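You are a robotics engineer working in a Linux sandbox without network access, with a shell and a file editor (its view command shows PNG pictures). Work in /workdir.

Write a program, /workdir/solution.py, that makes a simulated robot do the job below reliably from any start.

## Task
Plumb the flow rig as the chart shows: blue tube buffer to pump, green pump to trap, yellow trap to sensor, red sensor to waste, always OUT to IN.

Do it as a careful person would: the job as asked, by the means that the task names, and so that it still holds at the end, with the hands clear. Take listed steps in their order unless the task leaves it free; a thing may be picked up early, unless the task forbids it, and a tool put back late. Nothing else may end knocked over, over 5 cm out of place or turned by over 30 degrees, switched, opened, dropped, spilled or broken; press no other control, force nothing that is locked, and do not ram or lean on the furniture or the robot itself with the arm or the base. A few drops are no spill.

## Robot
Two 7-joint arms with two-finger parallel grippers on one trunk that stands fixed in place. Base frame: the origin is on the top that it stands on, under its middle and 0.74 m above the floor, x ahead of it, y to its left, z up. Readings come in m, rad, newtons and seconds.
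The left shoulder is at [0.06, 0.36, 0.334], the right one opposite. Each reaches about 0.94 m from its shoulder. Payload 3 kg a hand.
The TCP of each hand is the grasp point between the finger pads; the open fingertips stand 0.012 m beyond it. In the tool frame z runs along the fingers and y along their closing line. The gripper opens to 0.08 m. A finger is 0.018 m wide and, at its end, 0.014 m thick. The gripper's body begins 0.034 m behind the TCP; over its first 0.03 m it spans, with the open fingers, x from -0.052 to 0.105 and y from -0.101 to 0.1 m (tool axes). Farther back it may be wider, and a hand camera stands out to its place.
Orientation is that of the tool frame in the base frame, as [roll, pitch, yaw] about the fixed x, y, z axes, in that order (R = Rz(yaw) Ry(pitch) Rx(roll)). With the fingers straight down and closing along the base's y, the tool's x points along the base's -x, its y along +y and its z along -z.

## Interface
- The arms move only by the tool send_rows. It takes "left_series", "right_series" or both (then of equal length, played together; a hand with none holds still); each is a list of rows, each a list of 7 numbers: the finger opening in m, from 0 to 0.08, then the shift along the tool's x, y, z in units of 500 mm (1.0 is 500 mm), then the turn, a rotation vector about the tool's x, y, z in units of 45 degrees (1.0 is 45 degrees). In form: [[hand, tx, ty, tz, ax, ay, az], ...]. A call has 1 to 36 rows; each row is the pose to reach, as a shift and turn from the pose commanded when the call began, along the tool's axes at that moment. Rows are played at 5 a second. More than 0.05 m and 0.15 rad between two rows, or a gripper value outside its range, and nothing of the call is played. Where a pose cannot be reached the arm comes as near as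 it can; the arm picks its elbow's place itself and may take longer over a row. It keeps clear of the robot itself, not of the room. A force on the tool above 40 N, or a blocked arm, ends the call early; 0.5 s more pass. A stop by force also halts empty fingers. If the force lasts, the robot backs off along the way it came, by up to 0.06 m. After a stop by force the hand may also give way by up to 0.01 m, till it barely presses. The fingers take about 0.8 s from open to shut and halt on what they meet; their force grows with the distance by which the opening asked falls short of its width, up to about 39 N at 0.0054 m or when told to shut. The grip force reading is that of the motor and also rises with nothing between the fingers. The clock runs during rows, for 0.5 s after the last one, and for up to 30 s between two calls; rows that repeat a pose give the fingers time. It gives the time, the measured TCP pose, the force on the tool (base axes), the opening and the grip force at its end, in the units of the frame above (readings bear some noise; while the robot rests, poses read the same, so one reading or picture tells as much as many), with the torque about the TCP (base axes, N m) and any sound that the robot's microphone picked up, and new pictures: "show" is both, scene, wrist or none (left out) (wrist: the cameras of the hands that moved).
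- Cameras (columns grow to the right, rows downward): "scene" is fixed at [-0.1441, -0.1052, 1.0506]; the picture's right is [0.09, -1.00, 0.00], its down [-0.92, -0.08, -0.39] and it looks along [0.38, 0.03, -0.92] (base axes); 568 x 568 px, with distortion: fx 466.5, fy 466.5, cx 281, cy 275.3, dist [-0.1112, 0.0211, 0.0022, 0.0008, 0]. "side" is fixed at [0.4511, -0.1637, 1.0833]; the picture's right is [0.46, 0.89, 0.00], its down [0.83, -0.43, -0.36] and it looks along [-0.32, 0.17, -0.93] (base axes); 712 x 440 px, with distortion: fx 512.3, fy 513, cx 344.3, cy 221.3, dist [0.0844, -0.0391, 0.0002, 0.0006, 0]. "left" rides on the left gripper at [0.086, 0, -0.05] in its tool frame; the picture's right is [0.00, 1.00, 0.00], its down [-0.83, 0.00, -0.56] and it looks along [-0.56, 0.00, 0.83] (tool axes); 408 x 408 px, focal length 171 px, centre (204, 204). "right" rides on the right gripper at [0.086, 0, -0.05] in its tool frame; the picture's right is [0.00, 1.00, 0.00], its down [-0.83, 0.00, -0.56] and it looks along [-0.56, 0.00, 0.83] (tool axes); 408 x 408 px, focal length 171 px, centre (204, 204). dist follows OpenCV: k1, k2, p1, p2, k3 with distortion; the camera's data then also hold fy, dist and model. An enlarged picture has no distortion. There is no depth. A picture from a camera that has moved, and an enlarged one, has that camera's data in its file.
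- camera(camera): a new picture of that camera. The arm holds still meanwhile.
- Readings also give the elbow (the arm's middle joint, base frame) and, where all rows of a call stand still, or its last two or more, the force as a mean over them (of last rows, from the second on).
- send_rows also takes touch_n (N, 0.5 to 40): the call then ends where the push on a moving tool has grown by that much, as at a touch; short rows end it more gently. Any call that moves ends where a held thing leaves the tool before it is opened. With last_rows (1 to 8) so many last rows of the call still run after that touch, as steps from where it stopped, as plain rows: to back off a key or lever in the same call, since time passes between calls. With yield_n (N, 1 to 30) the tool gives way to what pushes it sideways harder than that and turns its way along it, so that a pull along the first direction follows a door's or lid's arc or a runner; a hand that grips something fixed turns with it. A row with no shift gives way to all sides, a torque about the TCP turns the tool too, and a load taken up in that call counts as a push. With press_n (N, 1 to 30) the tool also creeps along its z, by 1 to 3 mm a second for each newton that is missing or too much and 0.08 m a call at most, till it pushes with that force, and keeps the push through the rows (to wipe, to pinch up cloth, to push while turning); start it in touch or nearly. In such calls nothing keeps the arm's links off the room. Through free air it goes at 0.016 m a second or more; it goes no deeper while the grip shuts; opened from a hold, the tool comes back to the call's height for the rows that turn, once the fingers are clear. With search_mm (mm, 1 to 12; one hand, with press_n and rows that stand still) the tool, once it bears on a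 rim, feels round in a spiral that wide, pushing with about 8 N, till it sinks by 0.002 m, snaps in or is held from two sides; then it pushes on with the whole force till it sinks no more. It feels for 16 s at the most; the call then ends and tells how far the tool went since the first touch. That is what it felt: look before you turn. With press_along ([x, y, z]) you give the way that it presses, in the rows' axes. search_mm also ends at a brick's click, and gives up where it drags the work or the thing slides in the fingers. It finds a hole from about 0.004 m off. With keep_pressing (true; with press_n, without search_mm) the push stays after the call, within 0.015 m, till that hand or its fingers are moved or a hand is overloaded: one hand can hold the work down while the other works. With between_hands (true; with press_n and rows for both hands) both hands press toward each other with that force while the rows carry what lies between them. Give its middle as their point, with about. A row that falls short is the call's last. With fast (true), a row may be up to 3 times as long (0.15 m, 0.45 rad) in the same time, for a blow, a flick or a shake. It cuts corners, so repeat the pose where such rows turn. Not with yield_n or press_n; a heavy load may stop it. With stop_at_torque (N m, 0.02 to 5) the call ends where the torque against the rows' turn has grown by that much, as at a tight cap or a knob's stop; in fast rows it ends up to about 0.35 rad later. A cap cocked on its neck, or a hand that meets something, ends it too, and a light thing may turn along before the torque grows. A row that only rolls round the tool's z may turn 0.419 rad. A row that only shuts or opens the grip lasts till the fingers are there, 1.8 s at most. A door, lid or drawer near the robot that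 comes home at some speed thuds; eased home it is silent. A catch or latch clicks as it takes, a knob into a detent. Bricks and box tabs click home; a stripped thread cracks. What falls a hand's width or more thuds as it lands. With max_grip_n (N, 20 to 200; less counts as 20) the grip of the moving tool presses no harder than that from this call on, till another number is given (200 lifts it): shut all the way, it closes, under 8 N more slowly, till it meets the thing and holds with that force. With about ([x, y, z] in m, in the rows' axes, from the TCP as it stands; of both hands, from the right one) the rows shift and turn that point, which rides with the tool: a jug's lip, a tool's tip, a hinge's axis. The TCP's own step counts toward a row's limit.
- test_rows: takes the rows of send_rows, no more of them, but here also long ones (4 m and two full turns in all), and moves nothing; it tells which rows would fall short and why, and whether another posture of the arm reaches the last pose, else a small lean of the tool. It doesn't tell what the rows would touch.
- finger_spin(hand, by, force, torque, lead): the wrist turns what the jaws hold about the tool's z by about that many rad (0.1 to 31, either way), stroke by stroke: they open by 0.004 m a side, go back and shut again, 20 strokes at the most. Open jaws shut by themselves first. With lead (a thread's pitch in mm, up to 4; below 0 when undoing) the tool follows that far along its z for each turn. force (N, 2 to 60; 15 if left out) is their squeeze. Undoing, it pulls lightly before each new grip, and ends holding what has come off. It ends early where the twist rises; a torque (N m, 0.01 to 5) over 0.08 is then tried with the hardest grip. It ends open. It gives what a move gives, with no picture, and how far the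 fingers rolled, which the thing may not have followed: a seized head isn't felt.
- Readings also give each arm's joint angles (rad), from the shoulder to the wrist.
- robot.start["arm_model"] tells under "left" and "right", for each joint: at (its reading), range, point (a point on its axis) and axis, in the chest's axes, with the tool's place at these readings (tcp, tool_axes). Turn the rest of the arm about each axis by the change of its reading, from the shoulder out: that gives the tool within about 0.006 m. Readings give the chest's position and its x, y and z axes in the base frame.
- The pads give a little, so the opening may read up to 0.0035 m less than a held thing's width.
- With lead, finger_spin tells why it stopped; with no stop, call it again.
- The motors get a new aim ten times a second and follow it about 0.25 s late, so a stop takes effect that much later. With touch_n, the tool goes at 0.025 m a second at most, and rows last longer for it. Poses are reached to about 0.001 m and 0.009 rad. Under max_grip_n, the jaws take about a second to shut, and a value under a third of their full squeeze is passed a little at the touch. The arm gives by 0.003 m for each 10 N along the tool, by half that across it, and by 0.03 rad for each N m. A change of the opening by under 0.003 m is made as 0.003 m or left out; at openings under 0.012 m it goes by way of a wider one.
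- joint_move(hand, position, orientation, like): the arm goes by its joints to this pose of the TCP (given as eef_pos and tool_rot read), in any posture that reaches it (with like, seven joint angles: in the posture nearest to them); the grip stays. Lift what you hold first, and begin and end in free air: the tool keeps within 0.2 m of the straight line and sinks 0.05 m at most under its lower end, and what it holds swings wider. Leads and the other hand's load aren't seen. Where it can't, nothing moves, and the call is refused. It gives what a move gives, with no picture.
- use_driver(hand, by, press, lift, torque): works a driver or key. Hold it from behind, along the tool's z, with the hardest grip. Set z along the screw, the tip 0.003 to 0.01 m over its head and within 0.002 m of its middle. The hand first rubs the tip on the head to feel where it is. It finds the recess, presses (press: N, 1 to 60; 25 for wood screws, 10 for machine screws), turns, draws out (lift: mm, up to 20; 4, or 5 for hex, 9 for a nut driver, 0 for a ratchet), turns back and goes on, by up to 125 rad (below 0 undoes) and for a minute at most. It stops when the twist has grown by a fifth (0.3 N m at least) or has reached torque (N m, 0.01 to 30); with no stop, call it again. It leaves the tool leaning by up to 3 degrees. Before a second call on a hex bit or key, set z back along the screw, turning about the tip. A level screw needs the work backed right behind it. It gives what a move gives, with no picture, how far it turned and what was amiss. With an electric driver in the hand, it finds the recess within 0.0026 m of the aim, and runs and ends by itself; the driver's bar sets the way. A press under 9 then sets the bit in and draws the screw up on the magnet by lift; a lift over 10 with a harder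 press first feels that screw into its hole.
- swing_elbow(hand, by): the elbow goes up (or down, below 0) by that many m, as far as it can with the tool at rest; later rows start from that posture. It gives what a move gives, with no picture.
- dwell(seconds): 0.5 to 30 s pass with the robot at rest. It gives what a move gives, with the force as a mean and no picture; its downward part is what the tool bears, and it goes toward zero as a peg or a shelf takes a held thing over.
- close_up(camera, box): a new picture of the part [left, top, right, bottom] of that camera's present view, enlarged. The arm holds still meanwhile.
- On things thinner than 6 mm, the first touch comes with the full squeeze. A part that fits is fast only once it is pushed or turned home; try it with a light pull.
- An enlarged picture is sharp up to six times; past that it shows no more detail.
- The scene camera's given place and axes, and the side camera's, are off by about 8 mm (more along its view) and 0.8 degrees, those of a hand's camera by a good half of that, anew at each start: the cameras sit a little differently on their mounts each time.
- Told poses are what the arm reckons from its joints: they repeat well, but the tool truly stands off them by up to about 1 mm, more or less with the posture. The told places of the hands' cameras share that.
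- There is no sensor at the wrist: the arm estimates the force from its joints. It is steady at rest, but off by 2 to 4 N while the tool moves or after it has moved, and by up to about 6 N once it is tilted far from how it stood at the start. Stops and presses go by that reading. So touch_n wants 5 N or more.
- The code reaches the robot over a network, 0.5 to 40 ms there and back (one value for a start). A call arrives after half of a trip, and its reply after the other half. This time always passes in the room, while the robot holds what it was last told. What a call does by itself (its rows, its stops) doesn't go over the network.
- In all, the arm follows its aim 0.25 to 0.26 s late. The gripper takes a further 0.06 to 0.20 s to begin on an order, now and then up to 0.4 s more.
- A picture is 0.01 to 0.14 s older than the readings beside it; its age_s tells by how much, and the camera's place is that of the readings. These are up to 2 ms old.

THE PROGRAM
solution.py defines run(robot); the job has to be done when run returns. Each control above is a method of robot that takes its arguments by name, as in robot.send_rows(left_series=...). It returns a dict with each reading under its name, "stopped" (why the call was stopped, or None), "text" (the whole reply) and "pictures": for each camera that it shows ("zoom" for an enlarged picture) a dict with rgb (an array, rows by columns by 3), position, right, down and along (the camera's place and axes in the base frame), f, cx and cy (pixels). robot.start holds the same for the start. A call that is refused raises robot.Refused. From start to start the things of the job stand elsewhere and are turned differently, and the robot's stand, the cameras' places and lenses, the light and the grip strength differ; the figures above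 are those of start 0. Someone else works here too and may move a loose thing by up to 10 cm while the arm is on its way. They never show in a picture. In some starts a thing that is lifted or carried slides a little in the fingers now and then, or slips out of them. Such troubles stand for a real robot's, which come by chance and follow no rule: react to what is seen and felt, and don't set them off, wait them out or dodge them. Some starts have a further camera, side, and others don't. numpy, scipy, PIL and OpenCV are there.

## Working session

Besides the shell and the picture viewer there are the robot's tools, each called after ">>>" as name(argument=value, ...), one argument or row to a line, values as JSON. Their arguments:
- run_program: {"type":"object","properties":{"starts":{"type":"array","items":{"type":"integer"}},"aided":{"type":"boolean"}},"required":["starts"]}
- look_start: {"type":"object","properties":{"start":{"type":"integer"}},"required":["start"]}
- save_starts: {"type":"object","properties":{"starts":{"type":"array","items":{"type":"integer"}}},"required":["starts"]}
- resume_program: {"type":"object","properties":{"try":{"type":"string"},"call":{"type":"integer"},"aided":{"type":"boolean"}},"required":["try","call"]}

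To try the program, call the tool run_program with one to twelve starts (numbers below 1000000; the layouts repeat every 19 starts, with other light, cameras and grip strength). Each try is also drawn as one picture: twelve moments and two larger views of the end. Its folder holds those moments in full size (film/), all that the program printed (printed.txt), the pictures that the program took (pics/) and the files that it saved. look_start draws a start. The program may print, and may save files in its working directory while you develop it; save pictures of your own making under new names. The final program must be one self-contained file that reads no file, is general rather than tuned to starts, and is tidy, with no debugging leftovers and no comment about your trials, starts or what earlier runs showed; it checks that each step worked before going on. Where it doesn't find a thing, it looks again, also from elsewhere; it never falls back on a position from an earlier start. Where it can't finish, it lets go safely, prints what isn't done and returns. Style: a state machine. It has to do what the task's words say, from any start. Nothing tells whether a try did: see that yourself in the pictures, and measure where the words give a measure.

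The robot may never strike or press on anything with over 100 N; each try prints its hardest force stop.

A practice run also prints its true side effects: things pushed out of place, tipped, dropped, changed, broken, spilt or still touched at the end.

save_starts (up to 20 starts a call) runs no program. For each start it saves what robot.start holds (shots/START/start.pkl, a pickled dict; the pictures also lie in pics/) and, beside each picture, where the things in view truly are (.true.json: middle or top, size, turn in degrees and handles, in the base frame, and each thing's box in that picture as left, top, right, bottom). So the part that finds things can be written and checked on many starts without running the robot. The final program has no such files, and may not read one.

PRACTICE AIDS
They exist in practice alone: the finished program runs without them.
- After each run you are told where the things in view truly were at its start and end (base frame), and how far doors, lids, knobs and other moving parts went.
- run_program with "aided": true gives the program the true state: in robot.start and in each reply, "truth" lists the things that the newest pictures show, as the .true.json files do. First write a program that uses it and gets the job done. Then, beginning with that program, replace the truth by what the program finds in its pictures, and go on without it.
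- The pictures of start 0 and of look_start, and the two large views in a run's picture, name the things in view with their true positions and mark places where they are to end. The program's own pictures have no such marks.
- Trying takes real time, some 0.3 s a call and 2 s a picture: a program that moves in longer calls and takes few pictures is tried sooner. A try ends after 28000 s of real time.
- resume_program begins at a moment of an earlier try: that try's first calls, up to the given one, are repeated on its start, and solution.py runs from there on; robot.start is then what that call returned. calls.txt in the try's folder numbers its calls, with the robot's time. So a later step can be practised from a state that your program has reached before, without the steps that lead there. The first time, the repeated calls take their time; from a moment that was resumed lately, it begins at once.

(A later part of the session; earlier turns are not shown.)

>>> run_program(
  starts=[2112,2113,2114,2115,2116,2117,2118,2119,2121,2122,2123,2124],
  aided=true,
)

```text
start 2112: the program ran to its end; ended at 850 s after 623 calls; force stops 0; side effects: none; picture: runs/058_start2112/film.png
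truly, at the start (base frame, m): yellow tube middle [0.054, 0.146, 0.005]; yellow connector middle [0.151, 0.167, 0.007], turned -99.0 degrees; yellow connector middle [0.164, 0.122, 0.007], turned -92.0 degrees; red tube middle [0.124, 0.156, 0.003]; red connector middle [0.218, 0.208, 0.007], turned -74.0 degrees; red connector middle [0.23, 0.159, 0.007], turned -75.0 degrees; blue tube middle [0.139, -0.094, 0.003]; blue connector middle [0.225, -0.03, 0.007], turned -67.0 degrees; blue connector middle [0.244, -0.076, 0.007], turned -67.0 degrees; green tube middle [0.085, -0.156, 0.004]; green connector middle [0.17, -0.092, 0.007], turned -67.0 degrees; green connector middle [0.19, -0.138, 0.007], turned -66.0 degrees; plumbing chart middle [0.511, 0.031, 0.133], turned -93.0 degrees
truly, at the end (base frame, m): yellow tube middle [0.183, 0.052, 0.036]; yellow connector middle [0.269, -0.036, 0.047], turned 94.0 degrees; yellow connector middle [0.269, 0.136, 0.047], turned 90.0 degrees; red tube middle [0.171, -0.136, 0.022]; red connector middle [0.269, -0.088, 0.047], turned -90.0 degrees; red connector middle [0.269, -0.174, 0.047], turned -90.0 degrees; blue tube middle [0.179, 0.174, 0.025]; blue connector middle [0.268, 0.273, 0.047], turned -87.0 degrees; blue connector middle [0.269, 0.076, 0.047], turned -90.0 degrees; green tube middle [0.175, 0.106, 0.025]; green connector middle [0.269, 0.188, 0.047], turned -90.0 degrees; green connector middle [0.269, 0.024, 0.047], turned -90.0 degrees
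DROP fetch yellow [  0.31   0.11   0.44 -20.     0.  ] [[0.13, -0.05, 0.01], [-0.02, -0.06, 0.01], [0.23, -0.17, 0.01]]
fetch: injected drop
All four tubes are plugged in.
0:svtP 1:svtP 2:svtP 3:svtLvtP 4:svtSsvtF!svsvtLsvtP 5:svtLsvtLsvsvtP 6:svtPI 7:svtSsvtFP

start 2113: the program ran to its end; ended at 815 s after 570 calls; force stops 0; side effects: none; picture: runs/058_start2113/film.png
truly, at the start (base frame, m): yellow tube middle [0.156, 0.175, 0.003]; yellow connector middle [0.259, 0.204, 0.007], turned -88.0 degrees; yellow connector middle [0.261, 0.154, 0.007], turned -88.0 degrees; red tube middle [0.122, -0.02, 0.003]; red connector middle [0.193, 0.059, 0.007], turned -55.0 degrees; red connector middle [0.221, 0.018, 0.007], turned -55.0 degrees; blue tube middle [0.071, -0.113, 0.003]; blue connector middle [0.17, -0.073, 0.007], turned -81.0 degrees; blue connector middle [0.177, -0.122, 0.007], turned -81.0 degrees; green tube middle [0.066, -0.188, 0.003]; green connector middle [0.17, -0.166, 0.007], turned -92.0 degrees; green connector middle [0.169, -0.216, 0.007], turned -92.0 degrees; plumbing chart middle [0.52, 0.038, 0.133], turned -90.0 degrees
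truly, at the end (base frame, m): yellow tube middle [0.177, 0.006, 0.032]; yellow connector middle [0.269, -0.086, 0.047], turned 90.0 degrees; yellow connector middle [0.269, 0.086, 0.047], turned 90.0 degrees; red tube middle [0.171, -0.185, 0.022]; red connector middle [0.269, -0.138, 0.047], turned -90.0 degrees; red connector middle [0.269, -0.224, 0.047], turned -90.0 degrees; blue tube middle [0.18, 0.125, 0.024]; blue connector middle [0.269, 0.224, 0.047], turned -90.0 degrees; blue connector middle [0.269, 0.026, 0.047], turned -90.0 degrees; green tube middle [0.175, 0.056, 0.025]; green connector middle [0.269, 0.138, 0.047], turned -90.0 degrees; green connector middle [0.269, -0.026, 0.047], turned -90.0 degrees
DROP stow yellow [  0.3    0.02   0.44 -20.     0.  ] [[0.16, -0.04, 0.01], [0.22, -0.11, 0.02], [0.21, -0.13, 0.01]]
stow: injected drop
hover: the hand doesn't get over the connector
All four tubes are plugged in.
0:sv!svtLvtP 1:svtP 2:svtP 3:svtLsvtP 4:svtS!svtSsvtFLsvtP 5:svtP 6:svtLsvtPI 7:svtSsvtFP

start 2114: the program ran to its end; ended at 736 s after 512 calls; force stops 0; side effects: none; picture: runs/058_start2114/film.png
truly, at the start (base frame, m): yellow tube middle [0.088, 0.118, 0.004]; yellow connector middle [0.179, 0.173, 0.007], turned -73.0 degrees; yellow connector middle [0.195, 0.126, 0.007], turned -73.0 degrees; red tube middle [0.162, 0.117, 0.003]; red connector middle [0.242, 0.188, 0.007], turned -62.0 degrees; red connector middle [0.265, 0.143, 0.007], turned -62.0 degrees; blue tube middle [0.111, -0.078, 0.003]; blue connector middle [0.216, -0.059, 0.007], turned -94.0 degrees; blue connector middle [0.213, -0.109, 0.007], turned -94.0 degrees; green tube middle [0.058, -0.185, 0.003]; green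 connector middle [0.145, -0.123, 0.007], turned -68.0 degrees; green connector middle [0.164, -0.169, 0.007], turned -68.0 degrees; plumbing chart middle [0.532, -0.051, 0.133], turned -91.0 degrees
truly, at the end (base frame, m): yellow tube middle [0.176, 0.004, 0.026]; yellow connector middle [0.269, 0.086, 0.047], turned -89.0 degrees; yellow connector middle [0.269, -0.086, 0.047], turned -90.0 degrees; red tube middle [0.171, -0.184, 0.022]; red connector middle [0.269, -0.138, 0.047], turned -90.0 degrees; red connector middle [0.269, -0.224, 0.047], turned -90.0 degrees; blue tube middle [0.18, 0.125, 0.024]; blue connector middle [0.269, 0.224, 0.047], turned -90.0 degrees; blue connector middle [0.269, 0.026, 0.047], turned -90.0 degrees; green tube middle [0.175, 0.056, 0.025]; green connector middle [0.269, 0.138, 0.047], turned -90.0 degrees; green connector middle [0.269, -0.026, 0.047], turned -90.0 degrees
DROP stow yellow [ 0.38  0.46  0.44 -9.25 48.37] [[0.36, -0.37, 0.02], [0.31, -0.46, 0.01], [0.29, -0.44, 0.01]]
stow: injected drop
All four tubes are plugged in.
0:svtP 1:svtP 2:svtP 3:svtLsvtP 4:svtS!ssvtFP 5:svtP 6:svtLvtPI 7:svsvtLsvtSsvtFP

start 2115: the program ran to its end; ended at 937 s after 631 calls; force stops 0; side effects: none; picture: runs/058_start2115/film.png
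truly, at the start (base frame, m): yellow tube middle [0.084, 0.117, 0.004]; yellow connector middle [0.157, 0.195, 0.007], turned -57.0 degrees; yellow connector middle [0.185, 0.154, 0.007], turned -59.0 degrees; red tube middle [0.101, 0.074, 0.004]; red connector middle [0.216, 0.074, 0.007], turned -99.0 degrees; red connector middle [0.187, 0.024, 0.007], turned -99.0 degrees; blue tube middle [0.076, -0.106, 0.003]; blue connector middle [0.179, -0.079, 0.007], turned -89.0 degrees; blue connector middle [0.18, -0.129, 0.007], turned -89.0 degrees; green tube middle [0.146, -0.151, 0.003]; green connector middle [0.255, -0.138, 0.007], turned -124.0 degrees; green connector middle [0.228, -0.179, 0.007], turned -124.0 degrees; plumbing chart middle [0.519, 0.09, 0.133], turned -94.0 degrees
truly, at the end (base frame, m): yellow tube middle [0.194, 0.0, 0.046]; yellow connector middle [0.269, -0.086, 0.047], turned -91.0 degrees; yellow connector middle [0.269, 0.086, 0.047], turned 90.0 degrees; red tube middle [0.17, -0.182, 0.025]; red connector middle [0.269, -0.224, 0.047], turned 89.0 degrees; red connector middle [0.269, -0.138, 0.047], turned 90.0 degrees; blue tube middle [0.179, 0.126, 0.024]; blue connector middle [0.269, 0.224, 0.047], turned -89.0 degrees; blue connector middle [0.268, 0.027, 0.046], turned -91.0 degrees; green tube middle [0.181, 0.04, 0.026]; green connector middle [0.269, 0.138, 0.047], turned -90.0 degrees; green connector middle [0.269, -0.026, 0.047], turned -90.0 degrees
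DROP fetch yellow [  0.33   0.43   0.44 -19.43   2.58] [[0.23, -0.37, 0.02], [0.3, -0.44, 0.01], [0.28, -0.46, 0.01]]
fetch: injected drop
All four tubes are plugged in.
0:svtP 1:svtP 2:svtLsvtLsvtP 3:svtLsvtP 4:svtSsvtF!svtsvsvtFLsvsvtP 5:svtP 6:svtLsvtPI 7:svtSsvtFP

start 2116: the program ran to its end; ended at 988 s after 668 calls; force stops 0; side effects: none; picture: runs/058_start2116/film.png
truly, at the start (base frame, m): yellow tube middle [0.083, 0.178, 0.003]; yellow connector middle [0.189, 0.176, 0.007], turned -105.0 degrees; yellow connector middle [0.177, 0.128, 0.007], turned -105.0 degrees; red tube middle [0.061, 0.094, 0.003]; red connector middle [0.167, 0.081, 0.007], turned -110.0 degrees; red connector middle [0.149, 0.035, 0.007], turned -111.0 degrees; blue tube middle [0.135, 0.02, 0.003]; blue connector middle [0.239, 0.041, 0.007], turned -92.0 degrees; blue connector middle [0.237, -0.009, 0.007], turned -92.0 degrees; green tube middle [0.131, -0.12, 0.003]; green connector middle [0.228, -0.165, 0.007], turned -128.0 degrees; green connector middle [0.197, -0.204, 0.007], turned -128.0 degrees; plumbing chart middle [0.513, 0.035, 0.133], turned -92.0 degrees
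truly, at the end (base frame, m): yellow tube middle [0.177, 0.004, 0.024]; yellow connector middle [0.269, -0.086, 0.047], turned 89.0 degrees; yellow connector middle [0.269, 0.086, 0.046], turned 90.0 degrees; red tube middle [0.171, -0.188, 0.022]; red connector middle [0.269, -0.138, 0.047], turned -90.0 degrees; red connector middle [0.269, -0.224, 0.047], turned -90.0 degrees; blue tube middle [0.18, 0.124, 0.025]; blue connector middle [0.269, 0.224, 0.047], turned -90.0 degrees; blue connector middle [0.269, 0.026, 0.047], turned -90.0 degrees; green tube middle [0.175, 0.056, 0.025]; green connector middle [0.269, 0.138, 0.047], turned -90.0 degrees; green connector middle [0.269, -0.026, 0.047], turned -90.0 degrees
DROP stow yellow [  0.3    0.04   0.44 -20.     0.  ] [[0.21, 0.05, 0.04], [0.3, 0.03, 0.09], [0.23, -0.07, 0.01]]
stow: injected drop
All four tubes are plugged in.
0:svtP 1:svtLvtP 2:svtPLsvtP 3:svtLsvtLvtP 4:svtS!svtLsvtSsvtFLvtPRI 5:svtP 6:svtPI 7:svtLsvtSsvtFP

start 2117: the program ran to its end; ended at 946 s after 727 calls; force stops 0; side effects: none; picture: runs/058_start2117/film.png
truly, at the start (base frame, m): yellow tube middle [-0.003, 0.181, 0.003]; yellow connector middle [0.104, 0.18, 0.007], turned -104.0 degrees; yellow connector middle [0.092, 0.131, 0.007], turned -104.0 degrees; red tube middle [0.118, 0.076, 0.003]; red connector middle [0.217, 0.116, 0.007], turned -81.0 degrees; red connector middle [0.225, 0.067, 0.007], turned -81.0 degrees; blue tube middle [0.156, 0.001, 0.003]; blue connector middle [0.262, -0.002, 0.007], turned -105.0 degrees; blue connector middle [0.249, -0.05, 0.007], turned -105.0 degrees; green tube middle [0.052, -0.141, 0.003]; green connector middle [0.159, -0.136, 0.007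], turned -101.0 degrees; green connector middle [0.149, -0.185, 0.007], turned -101.0 degrees; plumbing chart middle [0.516, -0.032, 0.133], turned -93.0 degrees
truly, at the end (base frame, m): yellow tube middle [0.176, 0.003, 0.026]; yellow connector middle [0.269, 0.086, 0.047], turned -90.0 degrees; yellow connector middle [0.269, -0.086, 0.047], turned -90.0 degrees; red tube middle [0.168, -0.185, 0.034]; red connector middle [0.269, -0.224, 0.047], turned 90.0 degrees; red connector middle [0.269, -0.138, 0.047], turned 90.0 degrees; blue tube middle [0.18, 0.125, 0.025]; blue connector middle [0.269, 0.224, 0.047], turned -90.0 degrees; blue connector middle [0.269, 0.026, 0.047], turned -90.0 degrees; green tube middle [0.175, 0.056, 0.025]; green connector middle [0.269, 0.138, 0.047], turned -90.0 degrees; green connector middle [0.269, -0.026, 0.047], turned -90.0 degrees
DROP fetch red [  0.32   0.32   0.44 -20.     0.  ] [[0.22, 0.31, 0.02], [0.26, 0.41, 0.01], [0.3, 0.36, 0.01]]
fetch: injected drop
fetch: stopped in row 19 (left hand): the held thing left the tool; the commanded pose is now the measured one
All four tubes are plugged in.
0:svtP 1:svtP 2:svtP 3:svtLsvtP 4:svtSsvtFP 5:svtP 6:svtPI 7:svtSsvtF!svsvsvtF!svtLsvtLsvtsvtsvtLsvtLsvtP

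start 2118: the program ran to its end; ended at 753 s after 492 calls; force stops 0; side effects: none; picture: runs/058_start2118/film.png
truly, at the start (base frame, m): yellow tube middle [0.021, 0.147, 0.005]; yellow connector middle [0.126, 0.165, 0.007], turned -95.0 degrees; yellow connector middle [0.124, 0.117, 0.007], turned -92.0 degrees; red tube middle [0.106, 0.124, 0.003]; red connector middle [0.203, 0.08, 0.007], turned -128.0 degrees; red connector middle [0.172, 0.04, 0.007], turned -128.0 degrees; blue tube middle [0.121, -0.099, 0.003]; blue connector middle [0.195, -0.022, 0.007], turned -57.0 degrees; blue connector middle [0.222, -0.064, 0.007], turned -57.0 degrees; green tube middle [0.078, -0.202, 0.003]; green connector middle [0.185, -0.195, 0.007], turned -100.0 degrees; green connector middle [0.176, -0.244, 0.007], turned -100.0 degrees; plumbing chart middle [0.522, -0.015, 0.133], turned -89.0 degrees
truly, at the end (base frame, m): yellow tube middle [0.176, 0.003, 0.025]; yellow connector middle [0.269, 0.086, 0.047], turned -90.0 degrees; yellow connector middle [0.269, -0.086, 0.047], turned -90.0 degrees; red tube middle [0.171, -0.184, 0.022]; red connector middle [0.269, -0.138, 0.047], turned -90.0 degrees; red connector middle [0.269, -0.224, 0.047], turned -90.0 degrees; blue tube middle [0.18, 0.124, 0.024]; blue connector middle [0.269, 0.224, 0.047], turned -90.0 degrees; blue connector middle [0.269, 0.026, 0.047], turned -89.0 degrees; green tube middle [0.175, 0.056, 0.025]; green connector middle [0.269, 0.138, 0.047], turned -90.0 degrees; green connector middle [0.269, -0.026, 0.047], turned -90.0 degrees
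stow: the tube doesn't come up
All four tubes are plugged in.
0:svtP 1:svtP 2:svtP 3:svtLsvtP 4:svtSsvtFP 5:svtP 6:svtLsvtPI 7:svtS!svtSsvtFP

start 2119: the program ran to its end; ended at 1063 s after 708 calls; force stops 0; side effects: none; picture: runs/058_start2119/film.png
truly, at the start (base frame, m): yellow tube middle [0.155, 0.105, 0.003]; yellow connector middle [0.225, 0.185, 0.007], turned -56.0 degrees; yellow connector middle [0.255, 0.145, 0.007], turned -55.0 degrees; red tube middle [0.072, 0.091, 0.005]; red connector middle [0.177, 0.071, 0.007], turned -110.0 degrees; red connector middle [0.165, 0.057, 0.007], turned -97.0 degrees; blue tube middle [0.123, -0.019, 0.003]; blue connector middle [0.221, -0.057, 0.007], turned -122.0 degrees; blue connector middle [0.195, -0.099, 0.007], turned -127.0 degrees; green tube middle [0.141, -0.197, 0.003]; green connector middle [0.248, -0.203, 0.007], turned -106.0 degrees; green connector middle [0.234, -0.251, 0.007], turned -106.0 degrees; plumbing chart middle [0.514, 0.004, 0.133], turned -90.0 degrees
truly, at the end (base frame, m): yellow tube middle [0.176, -0.001, 0.025]; yellow connector middle [0.269, 0.086, 0.047], turned -90.0 degrees; yellow connector middle [0.269, -0.086, 0.047], turned -90.0 degrees; red tube middle [0.174, -0.175, 0.042]; red connector middle [0.269, -0.224, 0.047], turned -91.0 degrees; red connector middle [0.269, -0.138, 0.047], turned -91.0 degrees; blue tube middle [0.18, 0.124, 0.024]; blue connector middle [0.269, 0.224, 0.047], turned -89.0 degrees; blue connector middle [0.269, 0.026, 0.047], turned -90.0 degrees; green tube middle [0.175, 0.056, 0.023]; green connector middle [0.269, 0.138, 0.047], turned -89.0 degrees; green connector middle [0.269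, -0.026, 0.046], turned -89.0 degrees
DROP fetch red [  0.31   0.15   0.44 -20.     0.  ] [[0.25, 0.12, 0.06], [0.29, 0.21, 0.09], [0.25, 0.22, 0.01]]
fetch: injected drop
lay_out: the tube is caught
All four tubes are plugged in.
0:svtP 1:svtP 2:svtPRI 3:svtLsvtP 4:svtSsvtFP 5:svtP 6:svtLsvtPI 7:svtLsvtLsvtSsvtF!svtLsvtLsvsvtL!svtP

start 2121: the program ran to its end; ended at 932 s after 643 calls; force stops 0; side effects: none; picture: runs/058_start2121/film.png
truly, at the start (base frame, m): yellow tube middle [0.109, 0.169, 0.003]; yellow connector middle [0.215, 0.185, 0.007], turned -95.0 degrees; yellow connector middle [0.21, 0.135, 0.007], turned -95.0 degrees; red tube middle [0.14, 0.003, 0.003]; red connector middle [0.217, 0.077, 0.007], turned -60.0 degrees; red connector middle [0.242, 0.033, 0.007], turned -60.0 degrees; blue tube middle [0.079, -0.122, 0.003]; blue connector middle [0.154, -0.046, 0.007], turned -58.0 degrees; blue connector middle [0.18, -0.088, 0.007], turned -58.0 degrees; green tube middle [0.135, -0.218, 0.003]; green connector middle [0.24, -0.234, 0.007], turned -112.0 degrees; green connector middle [0.221, -0.281, 0.007], turned -112.0 degrees; plumbing chart middle [0.514, 0.0, 0.133], turned -87.0 degrees
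truly, at the end (base frame, m): yellow tube middle [0.176, -0.004, 0.025]; yellow connector middle [0.269, 0.086, 0.047], turned -89.0 degrees; yellow connector middle [0.269, -0.086, 0.046], turned -90.0 degrees; red tube middle [0.174, -0.189, 0.022]; red connector middle [0.269, -0.138, 0.047], turned -91.0 degrees; red connector middle [0.269, -0.224, 0.047], turned -90.0 degrees; blue tube middle [0.18, 0.125, 0.024]; blue connector middle [0.269, 0.224, 0.047], turned -90.0 degrees; blue connector middle [0.269, 0.026, 0.047], turned -90.0 degrees; green tube middle [0.175, 0.055, 0.025]; green connector middle [0.269, 0.138, 0.047], turned -89.0 degrees; green connector middle [0.269, -0.026, 0.047], turned -90.0 degrees
DROP fetch red [  0.31   0.14   0.44 -20.     0.  ] [[0.21, 0.13, 0.06], [0.24, 0.21, 0.01], [0.29, 0.17, 0.02]]
fetch: injected drop
All four tubes are plugged in.
0:svtLvtP 1:svtP 2:svtP 3:svtLsvtP 4:svtSsvtFP 5:svtPRI 6:svtLsvtPI 7:svtSsvtF!svtLsvtLsvtLsvtP

start 2122: the program ran to its end; ended at 807 s after 562 calls; force stops 0; side effects: none; picture: runs/058_start2122/film.png
truly, at the start (base frame, m): yellow tube middle [0.151, 0.178, 0.003]; yellow connector middle [0.254, 0.206, 0.007], turned -88.0 degrees; yellow connector middle [0.255, 0.156, 0.007], turned -88.0 degrees; red tube middle [0.149, 0.007, 0.003]; red connector middle [0.229, 0.076, 0.007], turned -69.0 degrees; red connector middle [0.257, 0.026, 0.007], turned -66.0 degrees; blue tube middle [0.142, -0.011, 0.006]; blue connector middle [0.25, -0.016, 0.007], turned -104.0 degrees; blue connector middle [0.233, -0.063, 0.007], turned -105.0 degrees; green tube middle [0.084, -0.134, 0.003]; green connector middle [0.188, -0.158, 0.007],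 turned -117.0 degrees; green connector middle [0.166, -0.203, 0.007], turned -117.0 degrees; plumbing chart middle [0.528, -0.038, 0.133], turned -91.0 degrees
truly, at the end (base frame, m): yellow tube middle [0.176, -0.001, 0.026]; yellow connector middle [0.269, 0.086, 0.047], turned -90.0 degrees; yellow connector middle [0.269, -0.086, 0.047], turned -90.0 degrees; red tube middle [0.171, -0.186, 0.032]; red connector middle [0.269, -0.224, 0.047], turned 90.0 degrees; red connector middle [0.269, -0.138, 0.047], turned 90.0 degrees; blue tube middle [0.18, 0.125, 0.024]; blue connector middle [0.269, 0.224, 0.047], turned -90.0 degrees; blue connector middle [0.269, 0.026, 0.047], turned -90.0 degrees; green tube middle [0.175, 0.056, 0.025]; green connector middle [0.269, 0.138, 0.047], turned -90.0 degrees; green connector middle [0.269, -0.026, 0.047], turned -90.0 degrees
DROP stow red [  0.31   0.18   0.44 -20.     0.  ] [[0.15, 0.12, 0.01], [0.26, 0.15, 0.01], [0.22, 0.13, 0.01]]
stow: injected drop
All four tubes are plugged in.
0:svtP 1:svtP 2:svtP 3:svtLsvtP 4:svtSsvsvtFP 5:svtP 6:svtLsvtLvtPI 7:svtS!svtLsvtSsvtFP

start 2123: the program ran to its end; ended at 2002 s after 1645 calls; force stops 0; side effects: none; picture: runs/058_start2123/film.png
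truly, at the start (base frame, m): yellow tube middle [0.08, 0.19, 0.004]; yellow connector middle [0.175, 0.243, 0.007], turned -72.0 degrees; yellow connector middle [0.182, 0.199, 0.007], turned -70.0 degrees; red tube middle [0.123, 0.137, 0.004]; red connector middle [0.222, 0.161, 0.007], turned -95.0 degrees; red connector middle [0.23, 0.109, 0.007], turned -91.0 degrees; blue tube middle [0.067, -0.118, 0.003]; blue connector middle [0.151, -0.053, 0.007], turned -66.0 degrees; blue connector middle [0.172, -0.099, 0.007], turned -66.0 degrees; green tube middle [0.137, -0.152, 0.003]; green connector middle [0.239, -0.11, 0.007], turned -95.0 degrees; green connector middle [0.235, -0.16, 0.007], turned -95.0 degrees; plumbing chart middle [0.507, -0.003, 0.133], turned -91.0 degrees
truly, at the end (base frame, m): yellow tube middle [0.277, -0.094, 0.05]; yellow connector middle [0.266, -0.194, 0.007], turned -27.0 degrees; yellow connector middle [0.343, -0.176, 0.094], turned -103.0 degrees; red tube middle [0.17, -0.182, 0.025]; red connector middle [0.269, -0.224, 0.047], turned 91.0 degrees; red connector middle [0.269, -0.138, 0.047], turned 88.0 degrees; blue tube middle [0.18, 0.125, 0.025]; blue connector middle [0.269, 0.224, 0.047], turned -90.0 degrees; blue connector middle [0.269, 0.026, 0.047], turned -90.0 degrees; green tube middle [0.176, 0.047, 0.025]; green connector middle [0.269, 0.138, 0.047], turned -89.0 degrees; green connector middle [0.269, -0.026, 0.047], turned -90.0 degrees
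DROP stow yellow [  0.32   0.32   0.44 -20.     0.  ] [[0.25, -0.37, 0.0], [0.26, -0.26, 0.01], [0.33, -0.3, 0.02]]
stow: injected drop
fetch: the connector slipped out
fetch: stopped in row 2 (right hand): the held thing left the tool; the commanded pose is now the measured one
DEV LIMIT
0:svtLvtP 1:svtP 2:svtLsvtLsvtP 3:svtP 4:svtS!svsvtLsvtSsvtF!svtF!svsvsvsvsvsvsvsvsvsvsvsvsvsvsvsvsvsvsvsvsvsvssvsvsvsvsvsvsvsvsvsvsvsvsvsvsvsvsvsvsvsvsvs 5:svsvsvsvsvsvsvsvsvsvsvsvsvsvsvsvsvsvsvsvsvsvsvsvs 6:svtP 7:svtSsvtFLvtP

start 2124: the program ran to its end; ended at 1070 s after 774 calls; force stops 0; side effects: none; picture: runs/058_start2124/film.png
truly, at the start (base frame, m): yellow tube middle [0.134, 0.146, 0.005]; yellow connector middle [0.229, 0.199, 0.007], turned -73.0 degrees; yellow connector middle [0.238, 0.149, 0.007], turned -74.0 degrees; red tube middle [0.099, 0.075, 0.004]; red connector middle [0.2, 0.053, 0.007], turned -118.0 degrees; red connector middle [0.185, 0.009, 0.007], turned -115.0 degrees; blue tube middle [0.121, -0.09, 0.003]; blue connector middle [0.228, -0.082, 0.007], turned -99.0 degrees; blue connector middle [0.22, -0.132, 0.007], turned -99.0 degrees; green tube middle [0.009, -0.2, 0.003]; green connector middle [0.096, -0.139, 0.007], turned -69.0 degrees; green connector middle [0.114, -0.186, 0.007], turned -69.0 degrees; plumbing chart middle [0.526, 0.012, 0.133], turned -89.0 degrees
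truly, at the end (base frame, m): yellow tube middle [0.177, -0.008, 0.024]; yellow connector middle [0.269, 0.086, 0.047], turned -89.0 degrees; yellow connector middle [0.269, -0.086, 0.047], turned -90.0 degrees; red tube middle [0.169, -0.165, 0.05]; red connector middle [0.269, -0.224, 0.047], turned 90.0 degrees; red connector middle [0.269, -0.138, 0.047], turned 90.0 degrees; blue tube middle [0.18, 0.123, 0.022]; blue connector middle [0.269, 0.224, 0.046], turned -90.0 degrees; blue connector middle [0.269, 0.026, 0.047], turned -90.0 degrees; green tube middle [0.175, 0.054, 0.025]; green connector middle [0.269, 0.138, 0.047], turned -90.0 degrees; green connector middle [0.269, -0.026, 0.047], turned -90.0 degrees
DROP fetch red [  0.31   0.17   0.44 -20.     0.  ] [[0.2, 0.17, 0.04], [0.23, 0.28, 0.01], [0.3, 0.18, 0.09]]
fetch: injected drop
All four tubes are plugged in.
0:svtPR 1:svtPRI 2:svtP 3:svtLvtP 4:svtSsvtFP 5:svtP 6:svtLvtLvtPI 7:svtSsvtF!svsvtLsvtLsvtLsvtLsvtPLsvtP
```

```bash
cd /workdir; python3 dev/sum.py 058_start2123 | cut -c1-250 | sed -n 1,48p; grep -n "SETBACK" -B8 runs/058_start2123/dev.txt | cut -c1-200 | tail -32
```

```text
#40 y:TRAPO r v11 c(175,244,6 h19 p0 q95) c(182,200,6 h20 p0 q94) G(y10 t-15 s-7 $1.8) w12.0 STOW <thud@63> !injected drop [RECOVER]
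#73 y:TRAPO r v16 c(261,-264,8 h77 p7 q89)
#89 y:TRAPO l v20 c(262,-263,8 h76 p6 q90) G(y54 t-15 s-81 $7.6) w2.9 L(153,-45,27 y30 t-15)->210,-36
#128 y:TRAPO r v25 c(220,-2,6 h24 p0 q94) G(y24 t13 s-7 $0.0 plug) w11.8 STOW
#162 r:WASTI l v30 c(245,145,7 h23 p3 q93) c(193,224,8 h42 p5 q92) G(y23 t30 s-11 $1.9 plug) w11.5 STOW
#200 b:BUFFO r v35 c(152,-53,6 h23 p0 q93) c(172,-99,7 h24 p-3 q93) G(y23 t-0 s-7 $1.7) w12.0 L(214,90,14 y-0 t0)->220,90
#222 b:BUFFO r v39 c(223,90,6 h7 p0 q94) G(y7 t26 s-7 $0.4 plug) w11.8 aim43 P <snap@244>
#253 b:PUMPI r v45 c(195,71,6 h-50 p0 q91) G(y-30 t13 s-7 $0.6 plug) w12.0 aim49 P <snap@277>
#286 g:TRAPI r v51 c(234,-147,6 h-3 p0 q92) c(240,-110,6 h-5 p0 q92) G(y-15 t13 s-7 $0.5 plug) w11.8 aim55 P <snap@310>
#320 g:PUMPO r v57 c(223,-70,6 h-65 p0 q92) G(y-36 t13 s-69 $4.8) w3.1 L(163,-14,32 y-0 t3)->220,-24
#351 g:PUMPO r v62 c(197,-67,6 h-72 p0 q94) G(y-42 t13 s-1 $3.7) w12.0 L(203,-30,16 y0 t13)->205,-30
#382 g:PUMPO r v67 c(222,-29,6 h-52 p0 q91) G(y-22 t26 s-7 $1.2 plug) w12.0 aim71 P <snap@406>
#421 y:TRAPO r v73 c(402,-526,7 h-67 p-3 q87) c(413,-506,10 h-98 p-8 q84) G(y-108 t-28 s-16 $2.5) w11.0 FETCH !the connector slipped out [RECOVER] <thud, thud@441>
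#442 y:TRAPO r v77 c(300,-477,8 h-79 p7 q93) G(y-79 t-15 s-7 $1.8) w12.0 FETCH <thud, thud@464> !the held thing left the tool; th [RECOVER]
#473 y:TRAPO l v82 c(269,-194,6 h-113 p0 q92)
#489 y:TRAPO r v86 c(268,-195,7 h-110 p-3 q93)
#505 y:TRAPO l v90 c(269,-194,6 h-113 p0 q92)
#521 y:TRAPO r v94 c(268,-194,7 h-110 p-5 q93)
#537 y:TRAPO l v98 c(269,-194,6 h-113 p0 q91)
#553 y:TRAPO r v102 c(268,-195,7 h-109 p-4 q93)
#569 y:TRAPO l v106 c(269,-194,6 h-113 p0 q91)
#585 y:TRAPO r v110 c(268,-195,7 h-110 p-4 q93)
#601 y:TRAPO l v114 c(269,-194,6 h-113 p0 q92)
#617 y:TRAPO r v118 c(268,-195,7 h-110 p-4 q93)
#633 y:TRAPO l v122 c(269,-194,6 h-112 p0 q91)
#649 y:TRAPO r v126 c(268,-195,7 h-110 p-3 q93)
#665 y:TRAPO l v130 c(269,-195,6 h-113 p0 q91)
#681 y:TRAPO r v134 c(268,-194,7 h-110 p-4 q93)
#697 y:TRAPO l v138 c(269,-194,6 h-113 p0 q92)
#713 y:TRAPO r v142 c(268,-195,7 h-110 p-4 q93)
#729 y:TRAPO l v146 c(269,-194,6 h-113 p0 q91)
#745 y:TRAPO r v150 c(268,-195,7 h-110 p-4 q93)
#761 y:TRAPO l v154 c(269,-194,6 h-113 p0 q92)
#777 y:TRAPO r v158 c(268,-195,7 h-110 p-4 q93)
#793 y:TRAPO l v162 c(268,-194,6 h-114 p0 q92)
#809 y:TRAPO r v166 c(268,-195,7 h-110 p-3 q93)
#825 y:SENSI l v170 c(269,-194,6 h-113 p0 q92)
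#841 y:SENSI r v174 c(268,-195,7 h-110 p-4 q93)
#857 y:SENSI l v178 c(269,-194,6 h-113 p0 q92)
#873 y:SENSI r v182 c(268,-195,7 h-110 p-4 q93)
#889 y:SENSI l v186 c(269,-194,6 h-113 p0 q91)
#905 y:SENSI r v190 c(268,-195,7 h-109 p-5 q93)
#921 y:SENSI l v194 c(268,-194,8 h-112 p-1 q92)
#937 y:SENSI r v198 c(268,-195,7 h-110 p-4 q93)
#953 y:SENSI l v202 c(269,-194,6 h-113 p0 q92)
#969 y:SENSI r v206 c(268,-195,7 h-110 p-3 q93)
#985 y:SENSI l v210 c(269,-194,6 h-112 p0 q92)
60-    #56 60.0 send r  p [0.1817 0.1985 0.0405] [  9.9 -15.1   0.1] F [-1.1, -1.3, 1.0] w 0.012 q [1.  0.6 0.4 2.  0.  0.6 1. ] ey -0.1393 
61-STOW yellow tube in TRAP OUT right
62-    #58 63.8 send r  p [0.2696 0.1987 0.3602] [ 0.1 -4.8  0. ] F [-1.8, -0.5, -0.7] w 0.012 q [0.9 0.2 0.3 1.8 0.  1.2 1.2] ey -0.246 
63-    #59 65.9 join r  p [ 0.2998 -0.0004  0.44  ] [  0.1 -20.   -0.2] F [-2.2, 0.5, 0.6] w 0.012 q [ 1.4 -0.3 -0.5  2.1  0.1  1.6  0.9] ey -0.3911 
64-    #60 67.2 join r  p [ 0.3095 -0.1404  0.4399] [  0.3 -20.2   0.2] F [-1.6, -0.7, 0.4] w 0.012 q [ 1.1 -0.6 -0.4  2.3  0.   1.7  0.8] ey -0.4699 
65-    #61 68.9 join r  p [ 0.3097 -0.2802  0.4397] [ -0.3 -19.9  -0.1] F [-1.0, 0.4, 1.0] w 0.012 q [ 0.4 -0.7 -0.1  2.4  0.   1.8  0.4] ey -0.4339 
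66-    #62 70.1 join r  p [ 0.3159 -0.3212  0.4396] [ -0.3 -20.   -0.1] F [-1.3, -0.4, 0.0] w 0.012 q [ 0.2 -0.7 -0.1  2.4  0.   1.8  0.2] ey -0.3943 
67-    #63 71.2 send r  p [ 0.316  -0.3211  0.4396] [ -0.3 -20.   -0.1] F [-1.3, -0.5, 0.2] w 0.025 q [ 0.2 -0.7 -0.1  2.4  0.   1.8  0.2] ey -0.3943 heard: thud
68:  SETBACK injected drop
--
508-      fit yellow [ 1.1 -1.1 -0.1] 3.7 0.85
509-TAKE yellow tube in TRAP OUT right
510-    #435 589.1 send r ['touch_n'] p [ 0.4148 -0.4907  0.019 ] [-107.8  -27.8    0. ] F [0.3, 0.2, 0.1] w 0.0247 q [-0.4  0.4 -0.1  2.6  1.1  0.6  0.4] ey -0.433 
511-    #436 590.3 send r  p [ 0.4148 -0.4908  0.019 ] [-107.8  -27.8    0. ] F [0.4, 0.3, 0.3] w 0.011 q [-0.4  0.4 -0.1  2.6  1.1  0.6  0.4] ey -0.4319 
512-    #437 591.6 send r  p [ 0.4111 -0.5009  0.0421] [-107.8  -27.8    0. ] F [-1.1, -0.2, -1.8] w 0.011 q [-0.4  0.3 -0.1  2.6  1.   0.6  0.4] ey -0.4281 
513-FETCH yellow tube in TRAP OUT right
514-    #439 596.0 send r  p [ 0.4218 -0.4917  0.4406] [-89.8  -0.3  -0.1] F [-0.7, -0.5, 0.6] w 0.011 q [-0.4 -0.6  0.1  2.3  0.   1.4  1.2] ey -0.3168 
515-    #440 598.8 join r  p [ 0.3301 -0.43    0.4403] [ -0.2 -20.1   0.2] F [-1.3, 0.8, 0.7] w 0.0055 q [-0.4 -0.7  0.2  2.4  0.   1.8 -0.3] ey -0.2939 
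516:  SETBACK the connector slipped out
--
541-    #457 617.1 send r  p [ 0.2993 -0.4708  0.0158] [-78.8 -15.3   0.2] F [-1.5, 0.1, -0.2] w 0.012 q [-0.6  0.2  0.2  2.9  0.9  0.2  0.1] ey -0.4298 
542-    #458 618.4 send r  p [ 0.3006 -0.477   0.0405] [-78.8 -15.3   0.2] F [-0.3, -1.4, -0.2] w 0.012 q [-0.5  0.1  0.1  2.9  0.7  0.3  0.2] ey -0.412 
543-FETCH yellow tube in TRAP OUT right
544-    #460 623.0 send r  p [ 0.42   -0.4894  0.44  ] [-90.    0.2   0. ] F [-0.9, -0.1, 0.9] w 0.011 q [-0.7 -0.6  0.3  2.3  0.1  1.4  1.1] ey -0.276 
545-    #461 625.6 join r  p [ 0.33   -0.4304  0.4396] [ -0.3 -20.    0. ] F [-1.9, -1.6, -0.5] w 0.011 q [-0.4 -0.7  0.2  2.4  0.   1.8 -0.3] ey -0.2929 
546-    #462 627.7 join r  p [ 0.3106 -0.2799  0.44  ] [ -0.  -19.7   0.1] F [-1.9, -0.5, 0.2] w 0.011 q [ 0.4 -0.7 -0.1  2.4  0.   1.8  0.3] ey -0.435 
547-    #463 629.4 join r  p [ 0.2899 -0.1501  0.4401] [  0.  -19.8   0.1] F [-0.4, 0.0, -0.6] w 0.011 q [ 1.  -0.6 -0.3  2.3  0.1  1.7  0.8] ey -0.4778 
548-    #464 630.3 send r  p [ 0.2853 -0.1486  0.4077] [ -0.1 -18.5  -0.1] F [-1.7, -2.0, 0.7] w 0.0 q [ 1.  -0.7 -0.3  2.4  0.1  1.6  0.8] ey -0.4809 heard: thud, thud | stopped in row 2 (right hand)
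549:  SETBACK stopped in row 2 (right hand): the held thing left the tool; the commanded pose is now the measured one
```

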